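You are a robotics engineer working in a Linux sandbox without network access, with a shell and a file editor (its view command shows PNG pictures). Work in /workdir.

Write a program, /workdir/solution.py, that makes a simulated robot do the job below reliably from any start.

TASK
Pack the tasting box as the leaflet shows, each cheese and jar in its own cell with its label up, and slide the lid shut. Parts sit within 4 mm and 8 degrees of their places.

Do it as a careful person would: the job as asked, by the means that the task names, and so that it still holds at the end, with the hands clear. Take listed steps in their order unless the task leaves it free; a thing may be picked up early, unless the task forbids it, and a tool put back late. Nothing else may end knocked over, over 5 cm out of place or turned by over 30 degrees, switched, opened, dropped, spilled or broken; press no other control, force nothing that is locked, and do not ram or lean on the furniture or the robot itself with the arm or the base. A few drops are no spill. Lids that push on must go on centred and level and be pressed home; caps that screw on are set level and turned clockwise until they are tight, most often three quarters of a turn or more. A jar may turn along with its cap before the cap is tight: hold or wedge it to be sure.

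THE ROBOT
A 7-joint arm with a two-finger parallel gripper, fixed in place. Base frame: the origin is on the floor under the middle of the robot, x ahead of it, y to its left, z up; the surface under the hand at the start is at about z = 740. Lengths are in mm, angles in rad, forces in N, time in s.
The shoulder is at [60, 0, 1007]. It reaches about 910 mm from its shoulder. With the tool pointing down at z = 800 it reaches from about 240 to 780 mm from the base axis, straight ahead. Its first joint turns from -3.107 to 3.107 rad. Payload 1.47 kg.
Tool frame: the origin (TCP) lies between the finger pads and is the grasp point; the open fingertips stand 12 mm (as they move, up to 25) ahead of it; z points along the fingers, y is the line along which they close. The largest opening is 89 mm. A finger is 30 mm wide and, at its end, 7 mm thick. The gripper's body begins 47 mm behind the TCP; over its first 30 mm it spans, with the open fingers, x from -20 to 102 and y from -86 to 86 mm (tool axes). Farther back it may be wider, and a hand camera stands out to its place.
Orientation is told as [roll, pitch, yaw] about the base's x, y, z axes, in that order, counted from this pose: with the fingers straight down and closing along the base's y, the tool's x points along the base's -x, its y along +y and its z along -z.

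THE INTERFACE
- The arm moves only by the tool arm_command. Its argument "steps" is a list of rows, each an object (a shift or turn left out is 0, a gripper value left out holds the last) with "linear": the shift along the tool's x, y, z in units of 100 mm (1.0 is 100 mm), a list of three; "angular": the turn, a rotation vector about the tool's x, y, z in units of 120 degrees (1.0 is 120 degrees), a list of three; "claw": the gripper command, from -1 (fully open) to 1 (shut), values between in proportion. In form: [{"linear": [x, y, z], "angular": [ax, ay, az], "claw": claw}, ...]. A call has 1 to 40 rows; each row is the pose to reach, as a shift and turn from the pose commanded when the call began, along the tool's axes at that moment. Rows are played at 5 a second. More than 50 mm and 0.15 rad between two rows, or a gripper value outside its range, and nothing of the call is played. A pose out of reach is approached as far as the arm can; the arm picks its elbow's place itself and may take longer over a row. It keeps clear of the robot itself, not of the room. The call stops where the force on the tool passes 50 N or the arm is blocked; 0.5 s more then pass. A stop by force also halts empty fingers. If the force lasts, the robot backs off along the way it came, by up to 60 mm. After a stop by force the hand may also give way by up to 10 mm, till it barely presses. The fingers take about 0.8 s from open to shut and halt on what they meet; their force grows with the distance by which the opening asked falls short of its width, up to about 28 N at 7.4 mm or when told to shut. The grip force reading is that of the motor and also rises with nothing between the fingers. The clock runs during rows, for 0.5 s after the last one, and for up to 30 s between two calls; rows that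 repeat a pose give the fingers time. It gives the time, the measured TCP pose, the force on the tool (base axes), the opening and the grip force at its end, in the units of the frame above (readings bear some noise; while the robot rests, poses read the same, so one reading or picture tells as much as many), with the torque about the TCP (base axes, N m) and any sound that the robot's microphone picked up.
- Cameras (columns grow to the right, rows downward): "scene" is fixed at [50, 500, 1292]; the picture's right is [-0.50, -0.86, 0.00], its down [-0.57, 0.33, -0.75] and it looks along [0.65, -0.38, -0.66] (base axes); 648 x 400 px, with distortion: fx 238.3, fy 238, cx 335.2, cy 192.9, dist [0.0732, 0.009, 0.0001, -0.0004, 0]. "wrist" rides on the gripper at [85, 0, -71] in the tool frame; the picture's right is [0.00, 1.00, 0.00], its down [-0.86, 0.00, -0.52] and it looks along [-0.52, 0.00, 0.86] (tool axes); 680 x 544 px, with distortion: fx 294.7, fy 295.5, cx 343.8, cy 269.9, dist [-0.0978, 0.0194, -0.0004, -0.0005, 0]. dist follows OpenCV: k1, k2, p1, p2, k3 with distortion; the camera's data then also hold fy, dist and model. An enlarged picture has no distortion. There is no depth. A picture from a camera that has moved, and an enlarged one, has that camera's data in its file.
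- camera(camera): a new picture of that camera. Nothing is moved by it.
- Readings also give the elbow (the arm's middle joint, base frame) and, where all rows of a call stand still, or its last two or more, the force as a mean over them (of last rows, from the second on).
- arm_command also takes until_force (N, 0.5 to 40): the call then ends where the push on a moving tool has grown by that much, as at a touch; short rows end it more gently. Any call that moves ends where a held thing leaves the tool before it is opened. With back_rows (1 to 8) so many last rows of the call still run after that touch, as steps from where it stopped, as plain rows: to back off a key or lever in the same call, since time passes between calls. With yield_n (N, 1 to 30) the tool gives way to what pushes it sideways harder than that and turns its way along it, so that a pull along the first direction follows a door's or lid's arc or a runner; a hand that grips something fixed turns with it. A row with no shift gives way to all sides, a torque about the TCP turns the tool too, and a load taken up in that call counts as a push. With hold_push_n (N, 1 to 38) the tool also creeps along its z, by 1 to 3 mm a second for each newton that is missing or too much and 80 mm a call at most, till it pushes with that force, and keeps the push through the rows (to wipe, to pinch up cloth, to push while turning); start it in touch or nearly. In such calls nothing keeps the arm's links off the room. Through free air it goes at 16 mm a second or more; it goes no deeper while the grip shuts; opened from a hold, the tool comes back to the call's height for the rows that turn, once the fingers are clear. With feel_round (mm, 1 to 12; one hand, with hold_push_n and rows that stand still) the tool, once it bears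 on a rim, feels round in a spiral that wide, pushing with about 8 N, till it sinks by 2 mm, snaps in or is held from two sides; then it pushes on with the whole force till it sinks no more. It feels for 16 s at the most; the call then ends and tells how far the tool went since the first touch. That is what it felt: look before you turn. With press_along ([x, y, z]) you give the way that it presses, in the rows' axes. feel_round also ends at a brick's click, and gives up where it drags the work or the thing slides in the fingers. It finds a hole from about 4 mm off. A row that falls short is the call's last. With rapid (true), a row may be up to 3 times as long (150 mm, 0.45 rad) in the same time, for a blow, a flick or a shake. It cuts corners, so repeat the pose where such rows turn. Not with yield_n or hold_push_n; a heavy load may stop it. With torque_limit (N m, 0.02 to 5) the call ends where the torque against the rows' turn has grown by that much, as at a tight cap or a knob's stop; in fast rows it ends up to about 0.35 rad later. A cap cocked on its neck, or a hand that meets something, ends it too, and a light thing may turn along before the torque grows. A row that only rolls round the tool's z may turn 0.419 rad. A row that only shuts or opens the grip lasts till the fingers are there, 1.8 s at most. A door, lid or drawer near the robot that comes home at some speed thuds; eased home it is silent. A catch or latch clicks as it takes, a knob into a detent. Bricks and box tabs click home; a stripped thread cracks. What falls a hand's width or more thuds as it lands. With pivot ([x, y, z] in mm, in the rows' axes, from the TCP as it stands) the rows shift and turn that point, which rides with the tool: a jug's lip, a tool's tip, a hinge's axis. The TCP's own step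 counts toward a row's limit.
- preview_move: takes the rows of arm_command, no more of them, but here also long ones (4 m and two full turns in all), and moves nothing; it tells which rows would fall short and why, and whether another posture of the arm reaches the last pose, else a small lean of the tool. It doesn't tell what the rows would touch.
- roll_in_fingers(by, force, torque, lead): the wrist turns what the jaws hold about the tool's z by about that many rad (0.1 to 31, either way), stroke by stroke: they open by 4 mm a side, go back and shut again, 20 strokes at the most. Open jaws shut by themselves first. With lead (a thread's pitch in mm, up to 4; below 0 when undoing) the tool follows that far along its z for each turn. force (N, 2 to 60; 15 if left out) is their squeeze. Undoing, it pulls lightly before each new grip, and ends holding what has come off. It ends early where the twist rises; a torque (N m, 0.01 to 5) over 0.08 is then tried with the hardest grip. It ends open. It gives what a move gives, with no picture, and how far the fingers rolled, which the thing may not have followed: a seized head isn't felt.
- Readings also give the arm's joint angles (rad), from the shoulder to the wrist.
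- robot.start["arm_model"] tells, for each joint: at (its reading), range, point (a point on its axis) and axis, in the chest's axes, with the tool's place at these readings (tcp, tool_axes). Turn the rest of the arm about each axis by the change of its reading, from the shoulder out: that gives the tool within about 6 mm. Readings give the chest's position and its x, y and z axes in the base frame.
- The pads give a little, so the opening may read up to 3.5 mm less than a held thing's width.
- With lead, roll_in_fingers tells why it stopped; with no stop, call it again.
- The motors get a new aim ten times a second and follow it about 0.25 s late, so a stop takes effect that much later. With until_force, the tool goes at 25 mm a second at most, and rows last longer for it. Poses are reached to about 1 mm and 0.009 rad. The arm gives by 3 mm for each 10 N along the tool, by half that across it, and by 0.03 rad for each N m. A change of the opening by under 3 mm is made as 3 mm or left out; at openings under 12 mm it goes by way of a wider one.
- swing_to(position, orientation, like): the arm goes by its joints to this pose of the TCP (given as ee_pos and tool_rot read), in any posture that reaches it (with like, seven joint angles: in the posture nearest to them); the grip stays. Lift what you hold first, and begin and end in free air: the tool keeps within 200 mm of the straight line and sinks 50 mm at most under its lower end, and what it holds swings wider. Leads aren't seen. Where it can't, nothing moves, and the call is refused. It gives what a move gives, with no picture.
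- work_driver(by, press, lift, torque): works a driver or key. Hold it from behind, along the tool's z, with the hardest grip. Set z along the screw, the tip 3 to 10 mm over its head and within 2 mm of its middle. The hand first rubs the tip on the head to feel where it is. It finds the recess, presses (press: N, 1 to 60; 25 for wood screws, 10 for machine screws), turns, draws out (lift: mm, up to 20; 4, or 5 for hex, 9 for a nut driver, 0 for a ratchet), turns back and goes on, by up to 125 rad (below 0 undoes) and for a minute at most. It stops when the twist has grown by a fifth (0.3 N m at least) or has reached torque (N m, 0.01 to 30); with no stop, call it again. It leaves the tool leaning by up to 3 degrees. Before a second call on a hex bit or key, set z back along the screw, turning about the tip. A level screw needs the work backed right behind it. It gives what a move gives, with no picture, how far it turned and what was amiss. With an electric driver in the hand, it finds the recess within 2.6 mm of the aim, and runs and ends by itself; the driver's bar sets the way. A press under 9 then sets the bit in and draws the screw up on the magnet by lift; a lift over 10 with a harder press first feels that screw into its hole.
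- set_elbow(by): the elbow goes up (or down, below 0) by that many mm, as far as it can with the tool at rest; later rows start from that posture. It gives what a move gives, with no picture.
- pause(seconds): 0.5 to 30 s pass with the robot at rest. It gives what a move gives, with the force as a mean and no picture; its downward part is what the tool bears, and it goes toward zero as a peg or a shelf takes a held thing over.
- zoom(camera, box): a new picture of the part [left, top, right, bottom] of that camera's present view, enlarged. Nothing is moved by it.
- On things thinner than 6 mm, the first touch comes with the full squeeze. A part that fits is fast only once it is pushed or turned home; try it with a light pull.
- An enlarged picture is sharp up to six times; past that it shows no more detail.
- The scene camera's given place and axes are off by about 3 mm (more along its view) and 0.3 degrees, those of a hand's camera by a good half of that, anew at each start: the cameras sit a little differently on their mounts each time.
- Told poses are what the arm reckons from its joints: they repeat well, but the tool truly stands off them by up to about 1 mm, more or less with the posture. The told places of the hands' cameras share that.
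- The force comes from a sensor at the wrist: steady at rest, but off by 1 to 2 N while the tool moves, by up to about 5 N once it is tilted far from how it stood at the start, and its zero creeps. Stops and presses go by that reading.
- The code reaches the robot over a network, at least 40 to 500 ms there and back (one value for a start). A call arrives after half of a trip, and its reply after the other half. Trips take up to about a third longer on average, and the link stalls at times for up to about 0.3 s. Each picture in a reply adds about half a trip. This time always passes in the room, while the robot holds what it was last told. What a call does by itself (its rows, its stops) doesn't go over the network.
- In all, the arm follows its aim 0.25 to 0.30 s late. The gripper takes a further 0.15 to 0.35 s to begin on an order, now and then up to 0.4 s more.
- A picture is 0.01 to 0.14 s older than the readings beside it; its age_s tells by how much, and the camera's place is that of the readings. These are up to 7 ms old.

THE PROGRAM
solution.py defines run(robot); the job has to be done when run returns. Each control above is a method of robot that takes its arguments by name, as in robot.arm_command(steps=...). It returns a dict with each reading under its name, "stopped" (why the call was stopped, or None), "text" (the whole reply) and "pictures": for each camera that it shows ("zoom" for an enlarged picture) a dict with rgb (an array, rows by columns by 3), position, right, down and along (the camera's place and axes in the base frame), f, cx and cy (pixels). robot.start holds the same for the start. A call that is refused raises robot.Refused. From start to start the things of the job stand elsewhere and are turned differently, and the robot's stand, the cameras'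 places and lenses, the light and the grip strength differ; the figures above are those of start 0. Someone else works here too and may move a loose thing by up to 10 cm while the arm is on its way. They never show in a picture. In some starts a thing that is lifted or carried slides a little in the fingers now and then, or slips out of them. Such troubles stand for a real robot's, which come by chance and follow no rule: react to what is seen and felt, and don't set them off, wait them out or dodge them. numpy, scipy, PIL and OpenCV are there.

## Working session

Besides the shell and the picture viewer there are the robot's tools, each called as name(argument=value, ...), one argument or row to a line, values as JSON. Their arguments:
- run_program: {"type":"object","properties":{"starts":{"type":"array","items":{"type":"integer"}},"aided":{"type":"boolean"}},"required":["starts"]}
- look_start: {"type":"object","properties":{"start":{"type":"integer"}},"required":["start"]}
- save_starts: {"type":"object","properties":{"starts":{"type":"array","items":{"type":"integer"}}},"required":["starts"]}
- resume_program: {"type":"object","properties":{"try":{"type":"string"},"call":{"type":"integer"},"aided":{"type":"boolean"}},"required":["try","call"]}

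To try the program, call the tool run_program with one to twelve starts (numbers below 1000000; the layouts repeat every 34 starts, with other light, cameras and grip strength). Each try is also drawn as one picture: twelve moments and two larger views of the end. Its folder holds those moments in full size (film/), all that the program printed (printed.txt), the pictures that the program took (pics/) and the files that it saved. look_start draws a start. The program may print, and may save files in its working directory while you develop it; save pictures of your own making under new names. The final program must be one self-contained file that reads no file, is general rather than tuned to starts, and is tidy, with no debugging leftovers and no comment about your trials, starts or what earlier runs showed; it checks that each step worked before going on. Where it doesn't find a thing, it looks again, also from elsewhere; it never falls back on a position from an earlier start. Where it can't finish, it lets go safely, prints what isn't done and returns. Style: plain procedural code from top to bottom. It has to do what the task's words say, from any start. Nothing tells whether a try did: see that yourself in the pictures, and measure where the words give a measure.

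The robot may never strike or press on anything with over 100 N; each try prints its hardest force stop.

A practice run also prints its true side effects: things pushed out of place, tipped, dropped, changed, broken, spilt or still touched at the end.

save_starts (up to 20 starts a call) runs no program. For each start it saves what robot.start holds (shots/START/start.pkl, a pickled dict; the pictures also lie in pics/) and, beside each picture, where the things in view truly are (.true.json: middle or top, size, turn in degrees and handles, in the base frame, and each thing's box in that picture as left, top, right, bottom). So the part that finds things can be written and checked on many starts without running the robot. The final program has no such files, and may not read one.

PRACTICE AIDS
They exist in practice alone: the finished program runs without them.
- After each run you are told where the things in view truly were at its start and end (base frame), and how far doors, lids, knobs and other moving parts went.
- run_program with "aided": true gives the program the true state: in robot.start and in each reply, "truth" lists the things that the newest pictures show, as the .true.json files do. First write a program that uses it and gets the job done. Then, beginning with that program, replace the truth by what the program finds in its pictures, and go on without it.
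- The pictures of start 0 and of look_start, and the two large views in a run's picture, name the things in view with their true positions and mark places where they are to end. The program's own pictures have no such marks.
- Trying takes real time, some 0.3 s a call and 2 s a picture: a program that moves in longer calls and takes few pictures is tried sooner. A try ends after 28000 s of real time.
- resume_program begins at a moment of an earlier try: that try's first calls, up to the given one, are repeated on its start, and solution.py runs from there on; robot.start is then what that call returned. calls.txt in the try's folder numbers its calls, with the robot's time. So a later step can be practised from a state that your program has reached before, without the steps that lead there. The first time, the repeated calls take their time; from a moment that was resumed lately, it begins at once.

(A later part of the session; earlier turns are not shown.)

```bash
cd /workdir && cat dev/parts/a_head.py dev/parts/b_move.py dev/parts/c_see.py
```

```text
"""Pack the tasting box as its leaflet shows and slide the lid shut.

Lengths are in mm and angles in rad. Poses are 4x4 matrices in the base frame.
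A thing's own frame has its origin in the middle of its underside; +x of the box
is its low, open end and +x of the lid is its handle.
"""
import itertools

import cv2
import numpy as np
from scipy import ndimage
from scipy.optimize import least_squares
from scipy.spatial.transform import Rotation

TABLE = 740.0
SHOULDER = np.array([60.0, 0.0, 1007.0])
DOWN = np.diag([-1.0, 1.0, -1.0, 1.0])  # the tool at roll = pitch = yaw = 0
FULL_OPEN = 88.8

FLOOR, WEB_TOP, SILL, GROOVE_TOP, RIM = 5.0, 35.0, 54.0, 60.3, 66.0  # heights in the box
SLOT_X, CELL_X, CELL_Y = 31.33, 62.67, 32.0
HANDLE_X = 87.5
HANDLE = (HANDLE_X - 7.6, HANDLE_X + 7.6, -59, 59, 5, 18.5)
DIVIDER = (-2, 2, -61, 61, 0, 30)
LID_HOME = 3.5  # x of the shut lid in the box
ASKEW = (-0.008, -0.006, 0.087)  # the lid's roll, pitch and yaw as it enters: one corner of its nose leads and is lowest
PUSH = 1.0  # N; with more than this, the lid is pushing the box along

# name: colour class, radius, height
GOODS = {
    "chilli cheese": ("red", 25.25, 40.0),
    "nettle cheese": ("green", 25.25, 40.0),
    "young cheese": ("yellow", 25.25, 40.0),
    "old cheese": ("black", 25.25, 40.0),
    "fig jar": ("purple", 21.9, 44.0),
    "mustard jar": ("white", 21.9, 44.0),
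}
LABEL_RADIUS = 11.74  # of the white disc on a cheese
FLATS = 46.7  # a cheese is this wide, and steadiest, when gripped 22.5 degrees off its label's stripe
OFF_CENTRE = 9.0  # held so far along the pads, a cheese goes into a corner with the fingers clear of both walls
RIGHTING_LEAN, RIGHTING_TURN = -0.5, 1.3  # a fallen thing is gripped at this lean and turned past its tipping point
DIVIDERS = ("first divider", "second divider")

# The leaflet's steps: the dividers, the back row, the front row. name: x and y in the box
PLAN = {
    "first divider": (SLOT_X, 0), "second divider": (-SLOT_X, 0),
    "chilli cheese": (-CELL_X, CELL_Y), "nettle cheese": (CELL_X, CELL_Y), "fig jar": (0, CELL_Y),
    "young cheese": (-CELL_X, -CELL_Y), "old cheese": (CELL_X, -CELL_Y), "mustard jar": (0, -CELL_Y),
}

rig = {}  # the robot, its last reply and what has been learnt about its camera
world = {}  # name: pose of each thing that has been found


# ---------------------------------------------------------------- geometry

def shift(x=0.0, y=0.0, z=0.0):
    pose = np.eye(4)
    pose[:3, 3] = x, y, z
    return pose


def turn(x=0.0, y=0.0, z=0.0):
    pose = np.eye(4)
    pose[:3, :3] = Rotation.from_rotvec([x, y, z]).as_matrix()
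    return pose


def flat_pose(x, y, z, yaw):
    return shift(x, y, z) @ turn(z=yaw)


def inv(pose):
    return np.linalg.inv(pose)


def apply(pose, points):
    return np.asarray(points, float) @ pose[:3, :3].T + pose[:3, 3]


def rotvec(pose):
    return Rotation.from_matrix(pose[:3, :3]).as_rotvec()


def yaw_of(pose):
    return np.arctan2(pose[1, 0], pose[0, 0])


def tilt_of(pose):
    return np.arccos(np.clip(pose[2, 2], -1, 1))


def wrap(angle):
    return (angle + np.pi) % (2 * np.pi) - np.pi


def unit(v):
    return v / np.maximum(np.linalg.norm(v, axis=-1, keepdims=True), 1e-9)


def apart(a, b):
    return np.linalg.norm(a[:3, 3] - b[:3, 3])


def angle_between(a, b):
    return np.linalg.norm(rotvec(a @ inv(b)))


def nudged(pose, step):
    """The pose shifted and turned about its own origin, along the base's axes."""
    moved = turn(*step[3:]) @ pose
    moved[:3, 3] = pose[:3, 3] + step[:3]
    return moved


def ramp(value, low, high):
    return np.clip((value - low) / (high - low), 0, 1)


def corners(slab):
    """A slab is (x0, x1, y0, y1, z0, z1)."""
    return np.array(list(itertools.product(slab[0:2], slab[2:4], slab[4:6])), float)


def grown(slab, by):
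    return np.add(slab, [-by, by] * 3)


def slab_edges(slab):
    c = corners(slab)
    return [(c[i], c[i | bit]) for i in range(8) for bit in (1, 2, 4) if not i & bit]


def both_sides(slab):
    return [slab, (*slab[:2], -slab[3], -slab[2], *slab[4:])]


def chain(*points):
    return list(zip(points, points[1:]))


def mirrored(edges):
    return list(edges) + [(np.multiply(a, (1, -1, 1)), np.multiply(b, (1, -1, 1))) for a, b in edges]


def along_edges(edges, spacing):
    """Evenly spaced points on these edges, and the edge's direction at each."""
    points, tangents = [], []
    for a, b in np.array(edges, float):
        count = max(1, int(np.linalg.norm(b - a) / spacing))
        points += [a + (b - a) * (k + 0.5) / count for k in range(count)]
        tangents += [unit(b - a)] * count
    return np.array(points), np.array(tangents)


def ray_hits(origin, rays, slabs):
    """Distance along each ray to each slab (rays by slabs), infinite for a miss."""
    bounds = np.asarray(slabs, float).reshape(-1, 3, 2) - origin[None, :, None]
    t = bounds[None] / np.where(np.abs(rays) < 1e-9, 1e-9, rays)[:, None, :, None]
    near, far = t.min(3).max(2), t.max(3).min(2)
    return np.where((near < far) & (near > 0), near, np.inf)


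# ---------------------------------------------------------------- shapes

def box_shape():
    slabs = [(-100, 100, -70, 70, 0, FLOOR), (-100, -92, -70, 70, 0, RIM), (92, 100, -70, 70, 0, SILL),
             (-92, 92, -2, 2, 0, WEB_TOP)]
    for slab in (-100, 100, 62, 70, 0, SILL), (-100, 100, 66, 70, 0, RIM), (-100, 100, 62, 70, GROOVE_TOP, RIM):
        slabs += both_sides(slab)
    edges = chain((100, 0, 0), (100, 70, 0), (-100, 70, 0), (-100, 0, 0))
    edges += chain((-100, 0, RIM), (-100, 70, RIM), (100, 70, RIM), (100, 62, RIM), (-92, 62, RIM), (-92, 0, RIM))
    edges += [((x, 70, 0), (x, 70, RIM)) for x in (-100, 100)]
    edges += [((92, 0, SILL), (92, 62, SILL)), ((100, 0, SILL), (100, 66, SILL))]
    edges += [((a, 2, WEB_TOP), (b, 2, WEB_TOP)) for a, b in ((-92, -36), (-27, 27), (36, 92))]
    return {"slabs": slabs, "colours": ["wood"] * len(slabs), "edges": along_edges(mirrored(edges), 4),
            "hull": (-100, 100, -70, 70, 0, RIM)}


def lid_shape():
    edges = []
    for z in 0, 5:
        edges += chain((-95.5, 0, z), (-95.5, 61, z), (-87.5, 65, z), (95.5, 65, z), (95.5, 0, z))
    return {"slabs": [(-87.5, 95.5, -65, 65, 0, 5), (-95.5, -87.5, -61.5, 61.5, 0, 5), HANDLE],
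            "colours": ["wood", "wood", "brown"], "edges": along_edges(mirrored(edges) + slab_edges(HANDLE), 4),
            "creases": False, "hull": (-95.5, 95.5, -65, 65, 0, 19)}


def plate_shape(slab, colour, shown_from=0):
    """A plate, known by its edges above some height."""
    edges = [(np.maximum(a, (-999, -999, shown_from)), b) for a, b in slab_edges(slab) if b[2] >= shown_from]
    return {"slabs": [slab], "colours": [colour], "edges": along_edges(edges, 4), "creases": False, "hull": slab}


def circle(radius, z, count=48):
    around = np.linspace(0, 2 * np.pi, count, endpoint=False)
    return np.column_stack([radius * np.cos(around), radius * np.sin(around), np.full(count, z)])


def round_shape(name):
    """A cheese is known by its rounded outline and its label, a jar by its cap; once fallen, by its whole outline."""
    colour, radius, height = GOODS[name]
    shape = {"hull": (-radius, radius, -radius, radius, 0, height), "colours": [colour, "pale"]}
    if "jar" in name:
        profile = [(radius, height - 10.3), (radius, height - 0.9), (radius - 0.9, height)]
        foot = [(radius - 2, 0), (radius + 0.5, 3), (radius + 0.5, 28)]
        shape["colours"] = ["light" if colour == "white" else colour]
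    else:
        profile, foot = [(radius - 5 + 5 * np.cos(a), z + way * 5 * np.sin(a)) for a in np.linspace(0, np.pi / 2, 4)
                         for z, way in ((5, -1), (height - 5, 1))], []
        shape["label"] = circle(LABEL_RADIUS, height)
    shape["skin"] = np.vstack([circle(*level) for level in profile])
    shape["fallen"] = {"skin": np.vstack([circle(*level) for level in profile + foot]), "colours": ["solid"]}
    return shape


SHEET = turn(x=-np.radians(27.0))  # the leaflet's sheet leans back from its bottom edge
SHAPES = {name: round_shape(name) for name in GOODS}
SHAPES.update({name: dict(plate_shape(DIVIDER, "brown", 14), fallen=plate_shape(DIVIDER, "brown")) for name in DIVIDERS})
SHAPES.update(box=box_shape(), lid=lid_shape(), handle=plate_shape(HANDLE, "brown"),
              leaflet=plate_shape((-210, 210, 0, 1, 0, 297), "paper"))


def outer_points(name, margin=0.0):
    """Points whose convex hull holds a thing with this margin."""
    if name not in GOODS:
        return corners(grown(SHAPES[name]["hull"], margin))
    skin = SHAPES[name]["fallen"]["skin"]
    return skin + margin * unit(skin - (0, 0, GOODS[name][2] / 2))


def middle_of(name, pose):
    return apply(pose, (0, 0, SHAPES[name]["hull"][5] / 2))


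def upended(name, pose):
    return pose @ shift(z=SHAPES[name]["hull"][5]) @ turn(y=np.pi)


def fallen(name, pose):
    return name in PLAN and tilt_of(pose) > (0.8 if name in GOODS else 0.15)


def finger_tip(width):
    """How far the fingertips stand ahead of the TCP at this opening."""
    return np.sqrt(55.0 ** 2 - (width / 2 - 8.9) ** 2) - 30.0


def finger_slabs(width):
    tip, half = finger_tip(width), width / 2
    return (both_sides((-16, 16, half, half + 7.5, tip - 40, tip))
            + both_sides((-9, 9, half, half + 15, tip - 40, tip - 7.5))
            + both_sides((-18, 18, max(half - 8, 0), half + 18, tip - 56, tip - 38))
            + [(-20, 20, -half - 42, half + 42, -80, tip - 52), (-22, 22, -55, 55, -80, -46)])


# ---------------------------------------------------------------- reach and clearance

def surface_points(slab, spacing):
    axes = [np.linspace(a, b, int(np.ceil((b - a) / spacing)) + 1) for a, b in zip(slab[::2], slab[1::2])]
    points = np.array(list(itertools.product(*axes)))
    return points[np.any((points == slab[::2]) | (points == slab[1::2]), axis=1)]


def hand_points(width):
    """Points on the hand, its camera and the wrist, in the tool frame."""
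    slabs = finger_slabs(width) + [(50, 104, -28, 28, -115, -47), (-45, 45, -56, 56, -200, -75),
                                   (-55, 55, -55, 55, -300, -200)]
    return np.vstack([surface_points(slab, 8 if k < 6 else 25) for k, slab in enumerate(slabs)])


def gap_to_slab(slab, points):
    beyond = np.maximum(slab[::2] - points, points - slab[1::2])
    return np.linalg.norm(beyond.clip(0), axis=-1) + beyond.max(-1).clip(None, 0)


def gap_to(name, points, hollow=False):
    """Distance from each point to a thing, negative inside it. The box counts as solid unless told otherwise."""
    local, hull = apply(inv(world[name]), points), SHAPES[name]["hull"]
    if name in GOODS:
        radial = np.stack([np.hypot(local[..., 0], local[..., 1]), local[..., 2]], axis=-1)
        return gap_to_slab((-99, min(hull[1], FLATS / 2), *hull[4:]), radial)
    if name == "leaflet":
        return gap_to_slab((-210, 210, 0, 130, -60, 297), local)
    return np.min([gap_to_slab(slab, local) for slab in (SHAPES[name]["slabs"] if hollow else [hull])], axis=0)


def clearance(points, skip=(), hollow=False):
    """The least distance from these points to the robot's foot and the things found so far."""
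    foot = np.hypot(*(points[..., :2] - SHOULDER[:2]).T).min() - 90
    return min([foot] + [gap_to(name, points, hollow).min() for name in world if name not in skip])


def split_lean(pose):
    """A tool pose as its lean from upright (a level rotation vector) and its yaw."""
    axis = np.cross((0, 0, 1), -pose[:3, 2])
    lean = unit(axis) * np.arctan2(np.linalg.norm(axis), -pose[2, 2])
    return lean, yaw_of(turn(*-lean) @ pose @ DOWN)


def polar(pose):
    """Radius, bearing and height about the first joint; the last joint's turn; the lean seen along the bearing."""
    x, y, z = pose[:3, 3] - (SHOULDER[0], 0, 0)
    bearing = np.arctan2(y, x)
    lean, yaw = split_lean(pose)
    return np.array([np.hypot(x, y), bearing, z, wrap(yaw - bearing - np.pi), *apply(turn(z=-bearing), lean)[:2]])


def from_polar(c):
    return (shift(SHOULDER[0]) @ turn(z=c[1]) @ shift(c[0], 0, c[2]) @ turn(c[4], c[5])
            @ turn(z=c[3] + np.pi) @ DOWN)


def stretch_left(pose):
    """How much farther the wrist could get from the shoulder at this tool pose."""
    x, y, z = apply(inv(pose), SHOULDER)
    return 648 - np.hypot(np.hypot(x, y) - 76, z + 247)


def reach_margin(pose):
    """Room to spare (mm) against full stretch, the robot's own body and the last joint's stop."""
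    c, wrist = polar(pose), apply(pose, (0, 0, -247)) - SHOULDER
    return min(stretch_left(pose) - 12, c[0] - 200, np.hypot(*wrist[:2]) - 180, (2.7 - abs(c[3])) * 100)


def upright(x, y, z, yaw):
    return flat_pose(x, y, z, yaw) @ DOWN


def raised(pose, by):
    return shift(z=by) @ pose


def above(pose, height):
    """A tool pose this much higher, drawn in towards the robot if it is out of reach."""
    c = polar(raised(pose, height))
    while stretch_left(from_polar(c)) < 14 and c[0] > 300:
        c[0] -= 5
    return from_polar(c)


# ---------------------------------------------------------------- moving

def call(control, **arguments):
    reply = getattr(rig["robot"], control)(**arguments)
    if "ee_pos" in reply:
        rig["now"] = reply
    return reply


def tool():
    pose = shift(*rig["now"]["ee_pos"])
    pose[:3, :3] = Rotation.from_euler("xyz", rig["now"]["tool_rot"]).as_matrix()
    return pose @ DOWN


def opening():
    return float(np.clip(rig["now"]["gripper_width"], 0, FULL_OPEN))


def claw_for(width):
    return float(np.clip(1 - 2 * width / FULL_OPEN, -1, 1))


def play(poses, width=None, **options):
    """Run through these tool poses, one per row; gives the reason if the arm was stopped.

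    Rows count from the last aim rather than from the measured pose, which would make the hand hunt.
    """
    while poses:
        rows = []
        for pose in poses[:40]:
            step = inv(rig["aim"]) @ pose
            if np.linalg.norm(rotvec(step)) > 2.5:
                break
            rows.append({"linear": (step[:3, 3] / 100).tolist(), "angular": (rotvec(step) / np.radians(120)).tolist()})
            if width is not None:
                rows[-1]["claw"] = claw_for(width)
        stopped = call("arm_command", steps=rows, **options)["stopped"]
        rig["aim"], poses = poses[len(rows) - 1], poses[len(rows):]
        if not stopped and (apart(tool(), rig["aim"]) > 15 or angle_between(tool(), rig["aim"]) > 0.06):
            stopped = "fell short"
        if stopped:
            note("stop " + stopped)
            rig["aim"] = tool()
            return stopped
    return None


def between(start, goal, step):
    change = np.concatenate([goal[:3, 3] - start[:3, 3], rotvec(goal @ inv(start))])
    count = int(np.ceil(max(np.linalg.norm(change[:3]) / step, np.linalg.norm(change[3:]) / min(0.12, step / 100), 1)))
    return [nudged(start, change * k / count) for k in range(1, count + 1)]


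def route(goals, step, rest=1, **options):
< truncated lines 397-721 >
...tripe(pic, pose):
    """A cheese's pose, turned as little as will put its axes in step with the stripe on its label."""
    points = np.vstack([circle(radius, 40) for radius in (7.5, 9, 10.5)])
    light = sample(pic["class"]["pale"], project(pic, apply(pose, points))[None])[0]
    angle = np.angle(np.sum(light * np.exp(2j * np.arctan2(points[:, 1], points[:, 0])))) / 2
    return pose @ turn(z=wrap(8 * angle) / 8)


def top_mark(pics, name, pose):
    """How plainly a jar's cap or a cheese's label shows at the top end of this pose; little if that end is hidden."""
    colour, radius, height = GOODS[name]
    marks = []
    for pic in pics:
        def mean(image, points):
            return sample(image, project(pic, apply(pose, points))[None]).mean()

        origin, band = apply(inv(pose), eye(pic)[:3, 3]), circle(radius, height - 5)
        facing = origin[2] > height + 0.2 * np.linalg.norm(origin)
        band = band[np.sum(unit(band * (1, 1, 0)) * unit(origin - band), axis=1) > 0.3]
        if mean(pic["seen"], circle(radius, height)) < 0.7:
            continue
        if "jar" in name and (facing or len(band)):
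            marks.append(mean(pic["class"]["paper" if colour == "white" else colour], circle(17, height) if facing else band))
        elif facing:
            marks.append(mean(pic["class"]["pale"], circle(8.5, height)) - mean(pic["class"]["pale"], circle(17, height)))
    return np.mean(marks) if marks else 0.25


def fit_fallen(pics, name, starts, freedom=None):
    """Fit a cheese or jar that lies or stands on its head, and tell its ends apart."""
    fits = [fit(pics, name, start, freedom_at(name, start) if freedom is None else freedom, (14, 8, 4, 2)) for start in starts]
    pose, quality = best_of(fits)
    return max(pose, upended(name, pose), key=lambda way: top_mark(pics, name, way)), quality


def fallen_poses(name, middle):
    """A cheese or jar on its head, and on its side in several directions."""
    attitudes = [turn(y=np.pi)] + [turn(z=yaw) @ turn(y=np.pi / 2) for yaw in np.arange(6) * np.pi / 6]
    levels = [GOODS[name][2] / 2 - 23] + [0] * 6
    return [shift(*middle) @ shift(z=level) @ attitude @ shift(z=-GOODS[name][2] / 2) for attitude, level in zip(attitudes, levels)]


# ---------------------------------------------------------------- finding things on the table

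CELL = 3.0  # mm per cell of a map


def map_grid(middle, half):
    steps = np.arange(-half, half + 1, CELL)
    return np.dstack(np.meshgrid(middle[0] + steps, middle[1] + steps))


def class_maps(pics, grid, colour, height):
    """For each picture, a colour class laid out on the plane at this height, NaN where not seen."""
    points = np.dstack([grid, np.full(grid.shape[:2], TABLE + height)])
    maps = []
    for pic in pics:
        pixels = project(pic, points)
        maps.append(np.where(sample(pic["seen"], pixels) > 0, sample(pic["class"][colour], pixels), np.nan))
    return np.array(maps, np.float32)


def mean_map(pics, grid, colour, height, unseen=0.0):
    maps = class_maps(pics, grid, colour, height)
    count = np.isfinite(maps).sum(0)
    return np.where(count > 0, np.nansum(maps, axis=0) / np.maximum(count, 1), unseen).astype(np.float32)


def mean_over(image, region, size, yaw=0.0):
    """At each cell, the mean of a map over region(x, y), which is turned by yaw."""
    steps = np.arange(-int(size / CELL), int(size / CELL) + 1) * CELL
    x, y = np.meshgrid(steps, steps)
    kernel = region(x * np.cos(yaw) + y * np.sin(yaw), y * np.cos(yaw) - x * np.sin(yaw)).astype(np.float32)
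    return cv2.filter2D(image, -1, kernel / kernel.sum(), borderType=cv2.BORDER_CONSTANT)


def ring(inner, outer):
    return lambda x, y: (np.hypot(x, y) >= inner) & (np.hypot(x, y) <= outer)


def patch(x0, x1, y0, y1):
    return lambda x, y: (x >= x0) & (x <= x1) & (y >= y0) & (y <= y1)


def frame(length, width, inner, outer):
    def region(x, y):
        outside = np.maximum(np.abs(x) - length / 2, np.abs(y) - width / 2)
        return (outside >= inner) & (outside <= outer)
    return region


def peaks(grid, score_at, yaws, count, spread):
    """The best few (score, x, y, yaw), at least spread apart."""
    scores = np.array([score_at(yaw) for yaw in yaws])
    best, which, found = scores.max(0), scores.argmax(0), []
    for _ in range(count):
        cell = np.unravel_index(best.argmax(), best.shape)
        found.append((best[cell], *grid[cell], yaws[which[cell]]))
        best[np.linalg.norm(grid - grid[cell], axis=2) < spread] = -9
    return found


def on_table(pics, grid, inner, outer):
    """How surely each cell lies on the work table, by its outline and a ring round the cell, and not far out of reach."""
    table, inside = mean_map(pics, grid, "table", 0), np.zeros(grid.shape[:2], np.uint8)
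    bare = cv2.findNonZero(cv2.morphologyEx((table > 0.5).astype(np.uint8), cv2.MORPH_OPEN, np.ones((7, 7), np.uint8)))
    if bare is not None:
        cv2.fillConvexPoly(inside, cv2.convexHull(bare), 1)
    near = np.linalg.norm(grid - SHOULDER[:2], axis=2) < 950
    return inside * near * ramp(mean_over(table, ring(inner, outer), outer), 0.05, 0.25)


def box_guesses(pics, grid):
    wood = np.minimum(mean_map(pics, grid, "wood", 0, 0.5), mean_map(pics, grid, "wood", RIM, 0.5))
    backed = on_table(pics, grid, 125, 170)

    def score(yaw):
        return backed * (mean_over(wood, frame(200, 140, -12, 0), 140, yaw)
                         - mean_over(wood, frame(200, 140, 0, 12), 140, yaw))

    return [flat_pose(x, y, TABLE, yaw + flip) for s, x, y, yaw in peaks(grid, score, np.arange(0, np.pi, 0.07), 2, 40)
            for flip in (0, np.pi) if s > 0.25]


def lid_guesses(pics, grid):
    wood, brown = mean_map(pics, grid, "wood", 16, 0.4), mean_map(pics, grid, "brown", 28, 0.2)
    backed = on_table(pics, grid, 120, 160)

    def score(yaw):
        return backed * (mean_over(wood, patch(-95, 78, -65, 65), 135, yaw)
                         - mean_over(wood, frame(191, 130, 2, 14), 135, yaw)
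                         + 0.5 * mean_over(brown, patch(78, 97, -59, 59), 135, yaw))

    return [flat_pose(x, y, TABLE + lift, yaw) for s, x, y, yaw in peaks(grid, score, np.arange(0, 2 * np.pi, 0.09), 2, 40)
            for lift in (2, 13) if s > 0.5]


def divider_guesses(pics, grid):
    backed, guesses = on_table(pics, grid, 70, 120), []
    for height, half, attitude in (28, 4, shift(z=6)), (4, 14, shift(z=2) @ turn(y=np.pi / 2) @ shift(z=-15)):
        brown = mean_map(pics, grid, "brown", height)
        timber = brown + mean_map(pics, grid, "wood", height)

        def score(yaw):
            return backed * (mean_over(brown, patch(-half, half, -60, 60), 90, yaw)
                             - mean_over(timber, frame(2 * half + 2, 122, 10, 18), 90, yaw))

        guesses += [flat_pose(x, y, TABLE, yaw) @ attitude
                    for s, x, y, yaw in peaks(grid, score, np.arange(0, np.pi, 0.06), 3, 45) if s > 0.15 + 0.04 * (half - 4)]
    return guesses


def leaflet_guesses(pics, grid):
    paper, table = mean_map(pics, grid, "paper", 3, 0.2), mean_map(pics, grid, "table", 3, 0.3)
    bare = mean_map(pics, grid, "table", 3)

    def score(yaw):
        return (mean_over(paper, patch(-210, 210, 0, 14), 240, yaw) * mean_over(table, patch(-210, 210, -18, 0), 240, yaw)
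                - mean_over(bare, patch(-210, 210, 6, 60), 240, yaw)
                - 0.25 * mean_over(paper, lambda x, y: patch(212, 235, -10, 14)(np.abs(x), y), 240, yaw))

    return [flat_pose(x, y, TABLE, yaw) @ SHEET for s, x, y, yaw in peaks(grid, score, np.arange(0, 2 * np.pi, 0.05), 6, 40)
            if s > 0]


def goods_guesses(pics, grid, name):
    colour, radius, height = GOODS[name]
    own = mean_map(pics, grid, colour, height - 3)
    score = mean_over(own, ring(14, radius - 1), 60) - 0.7 * mean_over(own, ring(radius + 12, radius + 26), 60)
    score *= on_table(pics, grid, 35, 70)
    return [shift(x, y, TABLE) for s, x, y, _ in peaks(grid, lambda yaw: score, [0], 3, 40) if s > 0.25]


def find_fallen(pics, name, middle, half):
    """Search for a cheese or jar that may have tumbled."""
    grid = map_grid(middle, half)
    solid, colour = mean_map(pics, grid, "solid", 23), GOODS[name][0]
    own = mean_map(pics, grid, "paper" if colour == "white" else colour, 23)
    score = mean_over(solid, ring(0, 22), 60) - 0.6 * mean_over(solid, ring(36, 50), 60)
    score *= on_table(pics, grid, 35, 70) * (0.6 + 0.4 * ramp(mean_over(own, ring(0, 30), 60), 0.02, 0.15))
    fits = [fit_fallen(pics, name, fallen_poses(name, (x, y, TABLE + 23))) for s, x, y, _ in peaks(grid, lambda yaw: score, [0], 3, 30) if s > 0.3]
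    fits = [(pose, quality) for pose, quality in fits if "jar" in name
            or mean_map(pics, map_grid(middle_of(name, pose), 12), colour, 23).mean() > 0.3]
    return best_of(fits)


def find(pics, name, middle, half):
    """Search a square of the table for a thing; gives its pose and how well it fits, or None."""
    grid = map_grid(middle, half)
    if name in GOODS:
        guesses, freedom = goods_guesses(pics, grid, name), STANDING
    elif name in DIVIDERS:
        guesses, freedom = divider_guesses(pics, grid), ON_TABLE
    else:
        guess, freedom = {"box": (box_guesses, ON_TABLE), "lid": (lid_guesses, LOOSE),
                          "leaflet": (leaflet_guesses, ON_TABLE)}[name]
        guesses = guess(pics, grid)
    fits = [fit(pics, name, guess, freedom, (14, 8, 4, 2)) for guess in guesses]
    if name in GOODS and name in rig["lost"] and max([0] + [quality for pose, quality in fits]) < 0.7:
        fits += [(pose, quality) for pose, quality in [find_fallen(pics, name, middle, half)] if quality > 0.45]
    return best_of(fits)


# ---------------------------------------------------------------- finding what has been dropped

def rested(name, pose):
    """A fitted pose, made exactly level if it nearly is, and set on the table or the box's floor if it nearly touches."""
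    if name == "lid" and in_grooves(pose):
        x, y, z = apply(inv(world["box"]) @ pose, (HANDLE_X, 0, 0))
        return world["box"] @ shift(x - HANDLE_X, y, np.clip(z, SILL - 4, SILL))
    axis, middle = pose[:3, np.abs(pose[2, :3]).argmax()], middle_of(name, pose)
    lean, ground = np.cross(axis * np.sign(axis[2]), (0, 0, 1)), TABLE + FLOOR * (gap_to("box", middle) < 0)
    if name == "lid" or name in GOODS and abs(pose[2, 2]) < 0.9 or np.linalg.norm(lean) > (0.5 if middle[2] < ground + 4 else 0.07):
        return pose
    pose = shift(*middle) @ turn(*unit(lean) * np.arcsin(np.linalg.norm(lean))) @ shift(*-middle) @ pose
    lowest = apply(pose, outer_points(name))[:, 2].min() - ground
    return raised(pose, -lowest) if lowest < 2.5 else pose


def fit_any_way(pics, name, middle, base, freedom):
    """Fit a cheese or jar that may stand on a base at about this height, or lean or lie about this middle."""
    standing = fit(pics, name, shift(*middle[:2], base), freedom, (14, 8, 4, 2))
    leaning = best_of(fit(pics, name, shift(*middle) @ turn(z=yaw) @ turn(y=0.5) @ turn(z=-yaw) @ shift(z=-20), FREE, (14, 8, 4, 2))
                      for yaw in np.arange(4) * np.pi / 2)
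    lying = fit_fallen(pics, name, fallen_poses(name, middle), FREE)
    note(f"any way {np.round(middle)} standing {standing[1]:.2f} leaning {leaning[1]:.2f} lying {lying[1]:.2f}")
    if standing[1] > max(0.5, leaning[1] - 0.15):
        return standing
    return leaning if leaning[1] > max(0.55, lying[1] - 0.1) else lying


def find_in_box(pics, name):
    """Search the box for a cheese or jar, which may be in a cell or on top of other parts."""
    grid, spots = map_grid(world["box"][:2, 3], 130), []
    inside = gap_to("box", np.dstack([grid, np.full(grid.shape[:2], TABLE + 33)])) < -12
    for height in 38, 52, 70:
        score = mean_over(mean_map(pics, grid, "foreign", height, 0.3), ring(0, 22), 30) * inside
        spots += [(s, x, y, TABLE + height - 10) for s, x, y, _ in peaks(grid, lambda yaw: score, [0], 1, 30)]
    score, *middle = max(spots)
    return fit_any_way(pics, name, middle, TABLE + FLOOR, STANDING) if score > 0.5 else (None, 0.0)


def find_perched(pics, name, middle, half):
    """Search for a cheese or jar that has come to rest on the lid or on one of the grey stands."""
    grid = map_grid(middle, half)
    striking = mean_map(pics, grid, "striking", 38)
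    score = mean_over(striking, ring(0, 20), 60) - 0.6 * mean_over(striking, ring(36, 50), 60)
    score *= on_table(pics, grid, 70, 140)
    return best_of(fit_any_way(pics, name, (x, y, TABLE + 34), TABLE + 12, LEVEL)
                   for s, x, y, _ in peaks(grid, lambda yaw: score, [0], 2, 40) if s > 0.35)


def brown_bars(pics, middle, half):
    """Frames in the middle of the longish brown things that the pictures agree on, with y along them."""
    grid, heights = map_grid(middle, half), np.arange(2, 100, CELL)
    maps = np.array([class_maps(pics, grid, "brown", height) for height in heights])
    votes, seen = (np.nan_to_num(maps) > 0.35).sum(1), np.isfinite(maps).sum(1)
    labels, _ = ndimage.label(ndimage.binary_dilation((votes >= 2) & (votes >= 0.7 * seen)))
    frames = []
    for label in 1 + np.argsort(-np.bincount(labels.ravel())[1:])[:5]:
        level, row, column = np.nonzero(labels == label)
        points = np.column_stack([grid[row, column], TABLE + heights[level]])
        along = np.linalg.eigh(np.cov((points * (1, 1, 0.3)).T))[1][:, 2] * (1, 1, 1 / 0.3)
        along, across = unit(along), unit(np.cross(along, (0, 0, 1)))
        if 45 < np.ptp(points @ along) < 190:
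            frames.append(shift(*points.mean(0)))
            frames[-1][:3, :3] = np.column_stack([across, along, np.cross(across, along)])
    return frames[:3]


def notch_mark(pics, pose):
    """How plainly a divider's notch shows at the bottom edge of this pose."""
    notch = apply(pose, [(x, 0, z) for x in (-2, 2) for z in (3, 6, 9, 12)])
    return -np.mean([sample(pic["class"]["brown"], project(pic, notch)[None]) for pic in pics])


def find_plate(pics, name, middle):
    """Search for a divider, or for the lid by its handle, however it lies; a divider most likely lies flat."""
    if name == "lid":
        ways = [turn(z=yaw) @ turn(y=pitch) @ shift(-HANDLE_X, 0, -12) for yaw in (0, np.pi) for pitch in (-0.35, 0, 0.35)]
    else:
        ways = [turn(y=roll) @ shift(z=-15) for roll in np.pi * np.array([0, 0.25, 0.5, 0.75])]
    pose, quality = best_of(fit(pics, name, bar @ way, FREE, (14, 14, 8, 4, 2))
                            for bar in brown_bars(pics, middle, 260) for way in ways)
    if name == "lid" or pose is None:
        return pose, quality
    lying = flat_pose(*middle_of(name, pose), np.arctan2(-pose[0, 1], pose[1, 1])) @ ways[2]
    flat = fit(pics, name, lying, LEVEL, (8, 4, 2))
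    if flat[1] > quality - 0.05:
        pose, quality = flat
    return max(pose, upended(name, pose), key=lambda way: notch_mark(pics, way)), quality
```

```bash
cd /workdir && sed -n 138,230p dev/parts/b_move.py; sed -n 1,235p dev/parts/c_see.py
```

```text
    count = int(np.ceil(max(np.linalg.norm(change[:3]) / step, np.linalg.norm(change[3:]) / min(0.12, step / 100), 1)))
    return [nudged(start, change * k / count) for k in range(1, count + 1)]


def route(goals, step, rest=1, **options):
    """Go straight from pose to pose, by step mm per row, and stay at the last for some rows."""
    poses = [pose for a, b in chain(rig["aim"], *goals) for pose in between(a, b, step)]
    return play(poses + [goals[-1]] * rest, **options)


def line(goal, step=25.0, rest=1, **options):
    return route([goal], step, rest, **options)


def settle(goal):
    """Go to a pose and take out what is left between the tool and it."""
    if apart(rig["aim"], goal) > 2 or angle_between(rig["aim"], goal) > 0.01:
        line(goal, 15)
    for _ in range(3):
        askew = angle_between(tool(), goal) > 0.006
        if apart(tool(), goal) < 0.45 and not askew:
            break
        rig["aim"] = tool() if askew else shift(*(tool() - rig["aim"])[:3, 3]) @ rig["aim"]
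        line(goal)


def grip(width):
    call("arm_command", steps=[{"claw": claw_for(width)}] * 2)


def polar_path(stations, step):
    poses = []
    for a, b in zip(stations, stations[1:]):
        d = b - a
        length = np.linalg.norm([d[0], d[1] * max(a[0], b[0]), d[2]])
        angle = abs(d[1] + d[3]) + np.hypot(d[4], d[5]) + abs(d[1]) * max(np.hypot(*a[4:]), np.hypot(*b[4:]))
        count = int(np.ceil(max(length / step, angle / (step * 0.003)) - 0.01))
        poses += [from_polar(a + d * k / count) for k in range(1, count + 1)]
    return poses


def sweep(goal):
    """Swing to a pose in free air, by the lowest way that keeps the hand and its load clear, and come to rest."""
    start, end = polar(tool()), polar(goal)
    start[3] += 2 * np.pi * np.round((-rig["now"]["joint angles"][6] - start[3]) / (2 * np.pi))
    points, held = hand_points(opening()), rig["held"]
    if held:
        points = np.vstack([points, apply(rig["in hand"], surface_points(SHAPES[held]["hull"], 20))])
    wanted = min(14, clearance(apply(tool(), points), [held]) - 1, clearance(apply(goal, points), [held]) - 1)
    best = (-np.inf, [])
    for height, radius in itertools.product((0, 870, 910, 960, 1040, 1120), (900, 560, 470, 380, 320)):
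        stations = [start, start.copy(), end.copy(), end]
        for c in stations[1:3]:
            c[0], c[2] = min(c[0], radius), max(c[2], height)
        path = polar_path(stations, 24 if held else 42) + [goal]
        room = min(min(clearance(apply(pose, points), [held]), stretch_left(pose) + 20) for pose in path)
        if room > best[0]:
            best = (room, path)
        if room >= wanted:
            break
    rig["aim"] = tool()
    return play(best[1] + [goal] * 2)


def elbow_drift():
    return abs(rig["now"]["joint angles"][2])


def square_elbow():
    """Swing the elbow back into the upright plane through the hand, where all joints have room to spare."""
    pose, joints = rig["aim"], rig["now"]["joint angles"]
    _, bearing, _, twist = polar(pose)[:4]
    like = [bearing, joints[1] * np.cos(joints[2]), 0, joints[3], 0, joints[5], -twist]
    try:
        call("swing_to", position=pose[:3, 3].tolist(), like=[float(angle) for angle in like],
             orientation=Rotation.from_matrix((pose @ DOWN)[:3, :3]).as_euler("xyz").tolist())
        note(f"elbow {joints} -> {rig['now']['joint angles']}") if abs(joints[2]) > 1 or elbow_drift() > 0.4 else 0
        rig["aim"] = tool()
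    except rig["robot"].Refused as e:
        note(f"elbow refused {e}")


def travel(goal):
    """Go to a pose in free air. The elbow drifts sideways over many moves, and is brought back where there is room."""
    stopped = sweep(goal)
    if elbow_drift() > 1.1:
        still_held()
        sweep(from_polar([420, polar(goal)[1], TABLE + 440, 0, 0, 0]))
        square_elbow()
        return sweep(goal)
    if elbow_drift() > 0.4 and not rig["held"] and goal[2, 3] > TABLE + 120:
        square_elbow()
    return stopped


# ---------------------------------------------------------------- pictures

def told_camera(data):
    pose = shift(*data["position"])
    axes = np.column_stack([data["right"], data["down"], data["along"]])
    pose[:3, :3] = Rotation.from_matrix(axes).as_matrix()
    return pose


def prepare(data, width):
    """A wrist picture without distortion, with its colour classes and the hand masked out."""
    rgb, centre = data["rgb"], np.array([data["cx"], data["cy"]])
    seen = np.ones(rgb.shape[:2], np.uint8)
    if "dist" in data:
        lens = np.array([[data["f"], 0, centre[0]], [0, data["fy"], centre[1]], [0, 0, 1]])
        centre = centre + 40
        ideal = np.array([[data["f"], 0, centre[0]], [0, data["f"], centre[1]], [0, 0, 1]])
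        maps = cv2.initUndistortRectifyMap(lens, np.asarray(data["dist"], float), None, ideal,
                                           (rgb.shape[1] + 80, rgb.shape[0] + 80), cv2.CV_32FC1)
        rgb = cv2.remap(rgb, *maps, cv2.INTER_CUBIC, borderMode=cv2.BORDER_REPLICATE)
        seen = cv2.remap(seen, *maps, cv2.INTER_NEAREST)
    pic = {"rgb": cv2.GaussianBlur(rgb.astype(np.float32), (0, 0), 0.7), "f": data["f"], "centre": centre,
           "told": told_camera(data), "seen": seen}
    pic["tool"] = pic["told"] @ inv(rig["mount"])
    for slab in finger_slabs(width):
        blot(pic, apply(pic["tool"], corners(grown(slab, 2))))
    pic["class"] = colour_classes(pic)
    return pic


def eye(pic):
    return pic["told"] @ rig["mount error"]


def project(pic, points, camera=None):
    local = apply(inv(eye(pic) if camera is None else camera), points)
    return local[..., :2] / np.maximum(local[..., 2:], 5.0) * pic["f"] + pic["centre"]


def blot(pic, points):
    """Mask out what a convex body with these corners covers."""
    outline = cv2.convexHull(project(pic, points).clip(-20000, 20000).astype(np.int32))
    cv2.fillConvexPoly(pic["seen"], outline, 0)


def without(pics, names):
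    """Copies of the pictures in which these things are masked out."""
    copies = [dict(pic, seen=pic["seen"].copy()) for pic in pics]
    for pic, name in itertools.product(copies, names):
        if name in world:
            pose = pic["tool"] @ rig["in hand"] if name == rig["held"] else world[name]
            blot(pic, apply(pose, outer_points(name, 3)))
    return copies


def sample(image, pixels):
    pixels = np.asarray(pixels, np.float32)
    return cv2.remap(image, pixels[..., 0], pixels[..., 1], cv2.INTER_LINEAR)


def colour_classes(pic):
    """Soft masks by hue, saturation and lightness, with the blue table as the reference."""
    log = np.log(pic["rgb"].clip(0) + 12)
    tone = np.dstack([log[..., 0] - log[..., 1], log[..., 2] - log[..., 1], log.mean(2)])
    blueness = tone[..., 1] - tone[..., 0]
    table = (blueness > 0.12) & (blueness < 0.6) & (np.abs(tone[..., :2].sum(2)) < 0.12)
    table &= (tone[..., 2] > 4.5) & (pic["seen"] > 0)
    if table.mean() > 0.04:
        rig["table tones"] = rig.get("table tones", []) + [np.median(tone[table], axis=0)]
    reference = np.median(rig.get("table tones", [(-0.13, 0.11, 5.0)]), axis=0)
    if table.mean() > 0.04:
        reference[2] = rig["table tones"][-1][2]
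    u, v, light = np.moveaxis((tone - reference - (0.12, -0.12, 0)).astype(np.float32), 2, 0)
    hue, strength = np.degrees(np.arctan2(v, u)), np.hypot(u, v)

    def band(low, high, soft):
        return ramp(hue, low - soft, low + soft) * ramp(hue, high + soft, high - soft)

    neutral = ramp(strength, 0.17, 0.11) * ramp(v - u, 0.19, 0.11)
    bare = ramp(v - u, 0.10, 0.18) * ramp(np.abs(u + v), 0.16, 0.08) * ramp(strength, 0.42, 0.32)
    classes = {
        "table": bare,
        "wood": band(-92, -54, 3) * ramp(strength, 0.08, 0.2) * ramp(strength, 0.75, 0.62),
        "brown": band(-54, -25, 3) * ramp(strength, 0.08, 0.24),
        "red": band(-25, 15, 5) * ramp(strength, 0.25, 0.5),
        "yellow": band(-100, -66, 3) * ramp(strength, 0.36, 0.56),
        "green": band(-165, -108, 8) * ramp(strength, 0.12, 0.32),
        "purple": band(25, 85, 10) * ramp(strength, 0.08, 0.2),
        "black": neutral * ramp(light, -0.12, -0.35),
        "white": neutral * ramp(light, 0.15, 0.35),
        "paper": neutral * ramp(light, -0.1, 0.1),
        "light": 1.8 * light,
        "pale": 1.5 * log[..., 2],
    }
    classes["solid"] = 1 - bare
    classes["foreign"] = np.maximum(1 - bare - classes["wood"] - classes["brown"], classes["yellow"])
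    classes["striking"] = classes["foreign"] * (1 - neutral * ramp(light, -0.38, -0.25) * ramp(light, 0.3, 0.18))
    return classes


# ---------------------------------------------------------------- fitting a shape to its edges

def outline_samples(shape, origin):
    """Points and tangents on the outline of a round thing seen from origin, and on its label if that shows."""
    skin = shape["skin"]
    ahead = unit(skin.mean(0) - origin)
    across = unit(np.cross(ahead, (0.61, 0.53, 0.59)))
    local = (skin - origin) @ np.column_stack([across, np.cross(ahead, across), ahead])
    ring = skin[cv2.convexHull((1000 * local[:, :2] / local[:, 2:]).astype(np.float32), returnPoints=False).ravel()]
    points, tangents = along_edges(chain(*ring, ring[0]), 3.0)
    normals = unit(np.cross(tangents, points - origin))
    tangents *= np.sign(np.sum(normals * (points - skin.mean(0)), axis=1))[:, None]
    sides = np.tile([0, -1], (len(points), 1))
    if "label" in shape and origin[2] > shape["hull"][5] + 0.15 * np.linalg.norm(origin):
        label = shape["label"]
        return (np.vstack([points, label]), np.vstack([tangents, unit(np.cross(label, (0, 0, 1)))]),
                np.vstack([sides, np.tile([1, -1], (len(label), 1))]))
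    return points, tangents, sides


def edge_samples(shape, origin):
    """Visible edge points, their tangents and the slab seen on either side (-1: background)."""
    if "skin" in shape:
        return outline_samples(shape, origin)
    points, tangents = shape["edges"]
    visible = ray_hits(origin, unit(points - origin), shape["slabs"]).min(1) > np.linalg.norm(points - origin, axis=1) - 1
    points, tangents = points[visible], tangents[visible]
    normals = unit(np.cross(tangents, points - origin))
    sides = []
    for side in -0.4, 0.4:
        hits = ray_hits(origin, unit(points + side * normals - origin), shape["slabs"])
        sides.append(np.where(np.isfinite(hits.min(1)), hits.argmin(1), -1))
    return points, tangents, np.column_stack(sides)


def behind_box(pic, points):
    origin, points = apply(inv(world["box"]), eye(pic)[:3, 3]), apply(inv(world["box"]), points)
    walls = [grown(slab, 1.5) for slab in SHAPES["box"]["slabs"]]
    return ray_hits(origin, unit(points - origin), walls).min(1) < np.linalg.norm(points - origin, axis=1)


def match_edges(pic, shape, pose, reach, creases):
    """Look across each expected edge, up to reach mm away, for the change of colour that it should show."""
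    origin = apply(inv(pose), eye(pic)[:3, 3])
    points, tangents, sides = edge_samples(shape, origin)
    names = np.array(shape["colours"] + [""])[sides]
    crease = names[:, 0] == names[:, 1]
    pixels = project(pic, apply(pose, points))
    along = unit(project(pic, apply(pose, points + tangents)) - pixels)
    out = project(pic, apply(pose, points + unit(np.cross(tangents, points - origin)))) - pixels
    normals = along[:, ::-1] * (1, -1)
    scale = np.sum(out * normals, axis=1)
    normals, scale = normals * np.sign(scale)[:, None], np.maximum(np.abs(scale), 1e-3)
    keep = (sample(pic["seen"], pixels[None])[0] > 0) & (~crease | (creases and shape.get("creases", True)))
    if shape.get("small") and "box" in world:
        keep &= ~behind_box(pic, apply(pose, points))
    if keep.sum() < 3:
        return None
    points, names, crease, pixels, normals, scale = (a[keep] for a in (points, names, crease, pixels, normals, scale))
    half = int(np.ceil(max(reach * np.median(scale), 2))) + 3
    lines = pixels[:, None] + np.arange(-half, half + 1)[None, :, None] * normals[:, None]
    rgb = sample(pic["rgb"], lines)
    slope = np.linalg.norm(rgb[:, 4:-2] - rgb[:, 2:-4], axis=2) / (rgb[:, 3:-3].mean(2) + 30)
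    step = np.zeros(lines.shape[:2], np.float32)
    for colour in set(shape["colours"]):
        step += sample(pic["class"][colour], lines) * ((names[:, 0] == colour) * 1.0 - (names[:, 1] == colour))[:, None]
    change = np.clip(step[:, :-6] + step[:, 1:-5] - step[:, 5:-1] - step[:, 6:], 0, 2) / 2
    change[crease] = 1.0
    score = np.minimum(slope, 0.3 + 0.3 * slope) * ramp(change, 0.15, 0.7)
    score *= cv2.erode(sample(pic["seen"], lines), np.ones((1, 7)))[:, 3:-3]
    offsets = np.arange(-half + 3, half - 2)
    best = np.argmax(score * (1 - 0.5 * (offsets / (half - 2)) ** 2), axis=1).clip(1, len(offsets) - 2)
    rows = np.arange(len(points))
    left, peak, right = (slope[rows, best + k] for k in (-1, 0, 1))
    offset = offsets[best] + np.clip(0.5 * (right - left) / np.maximum(2 * peak - left - right, 1e-6), -1, 1)
    found = score[rows, best] > 0.05
    telling = names[:, 0] == "pale" if "label" in shape else np.ones(len(points), bool)
    return {"pic": pic, "points": points[found], "pixels": (pixels + offset[:, None] * normals)[found],
            "normals": normals[found], "scale": scale[found], "telling": telling[found], "expected": telling.sum()}


def edge_errors(match, pose, camera=None):
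    missed = project(match["pic"], apply(pose, match["points"]), camera) - match["pixels"]
    return np.sum(missed * match["normals"], axis=1) / match["scale"]


ON_TABLE = np.array([30, 30, 0.02, 1e-4, 1e-4, 0.3])  # how freely a fit may shift and turn a thing
FREE = np.array([30, 30, 30, 0.6, 0.6, 0.6])
LEVEL = np.array([30, 30, 30, 1e-4, 1e-4, 0.3])
SLID = np.array([30, 30, 30, 0.01, 0.01, 0.01])
LOOSE = np.array([30, 30, 10, 0.1, 0.1, 0.3])
STANDING = np.array([30, 30, 0.02, 1e-4, 1e-4, 1e-4])


def freedom_at(name, pose):
    if name in GOODS and abs(tilt_of(pose) - np.pi / 2) > 0.8:
        return STANDING
    return LOOSE if name == "lid" and tilt_of(pose) > 0.001 else ON_TABLE


def best_of(fits):
    return max(fits, key=lambda result: result[1], default=(None, 0.0))


def shape_at(name, pose):
    """What to look for, by how and where the thing lies."""
    shape = dict(SHAPES[name]["fallen"] if fallen(name, pose) else SHAPES[name], small=name in PLAN)
    if shape["colours"] == ["solid"] and gap_to("box", middle_of(name, pose)) < 25:
        shape["colours"] = ["foreign"]
    elif shape["colours"] == ["solid"] and middle_of(name, pose)[2] > TABLE + 27:
        shape["colours"] = ["striking"]
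    return shape


def fit(pics, name, start, freedom, reaches=(8, 4, 2, 1.2)):
    """The pose at which the thing's edges match the pictures, and the share of them that do."""
    step, matches = np.zeros(6), []
    for reach in reaches:
        pose = nudged(start, step)
        matches = [match_edges(pic, shape_at(name, pose), pose, reach, reach < 3) for pic in pics]
        matches = [match for match in matches if match]
        if sum(len(match["points"]) for match in matches) < 8:
            return start, 0.0

        def errors(trial):
            misses = np.concatenate([edge_errors(match, nudged(start, trial)) for match in matches]) / (0.25 * reach)
            return np.concatenate([np.sign(misses) * np.sqrt(np.log1p(misses ** 2)), trial / freedom])

        step = least_squares(errors, step, x_scale=np.minimum(freedom, [1, 1, 1, 0.01, 0.01, 0.01]), max_nfev=12).x
    pose = nudged(start, step)
    good = sum(np.sum((np.abs(edge_errors(m, pose)) < 0.5 + 0.7 / m["scale"]) & m["telling"]) for m in matches)
    return pose, good / max(sum(match["expected"] for match in matches), 20)
```

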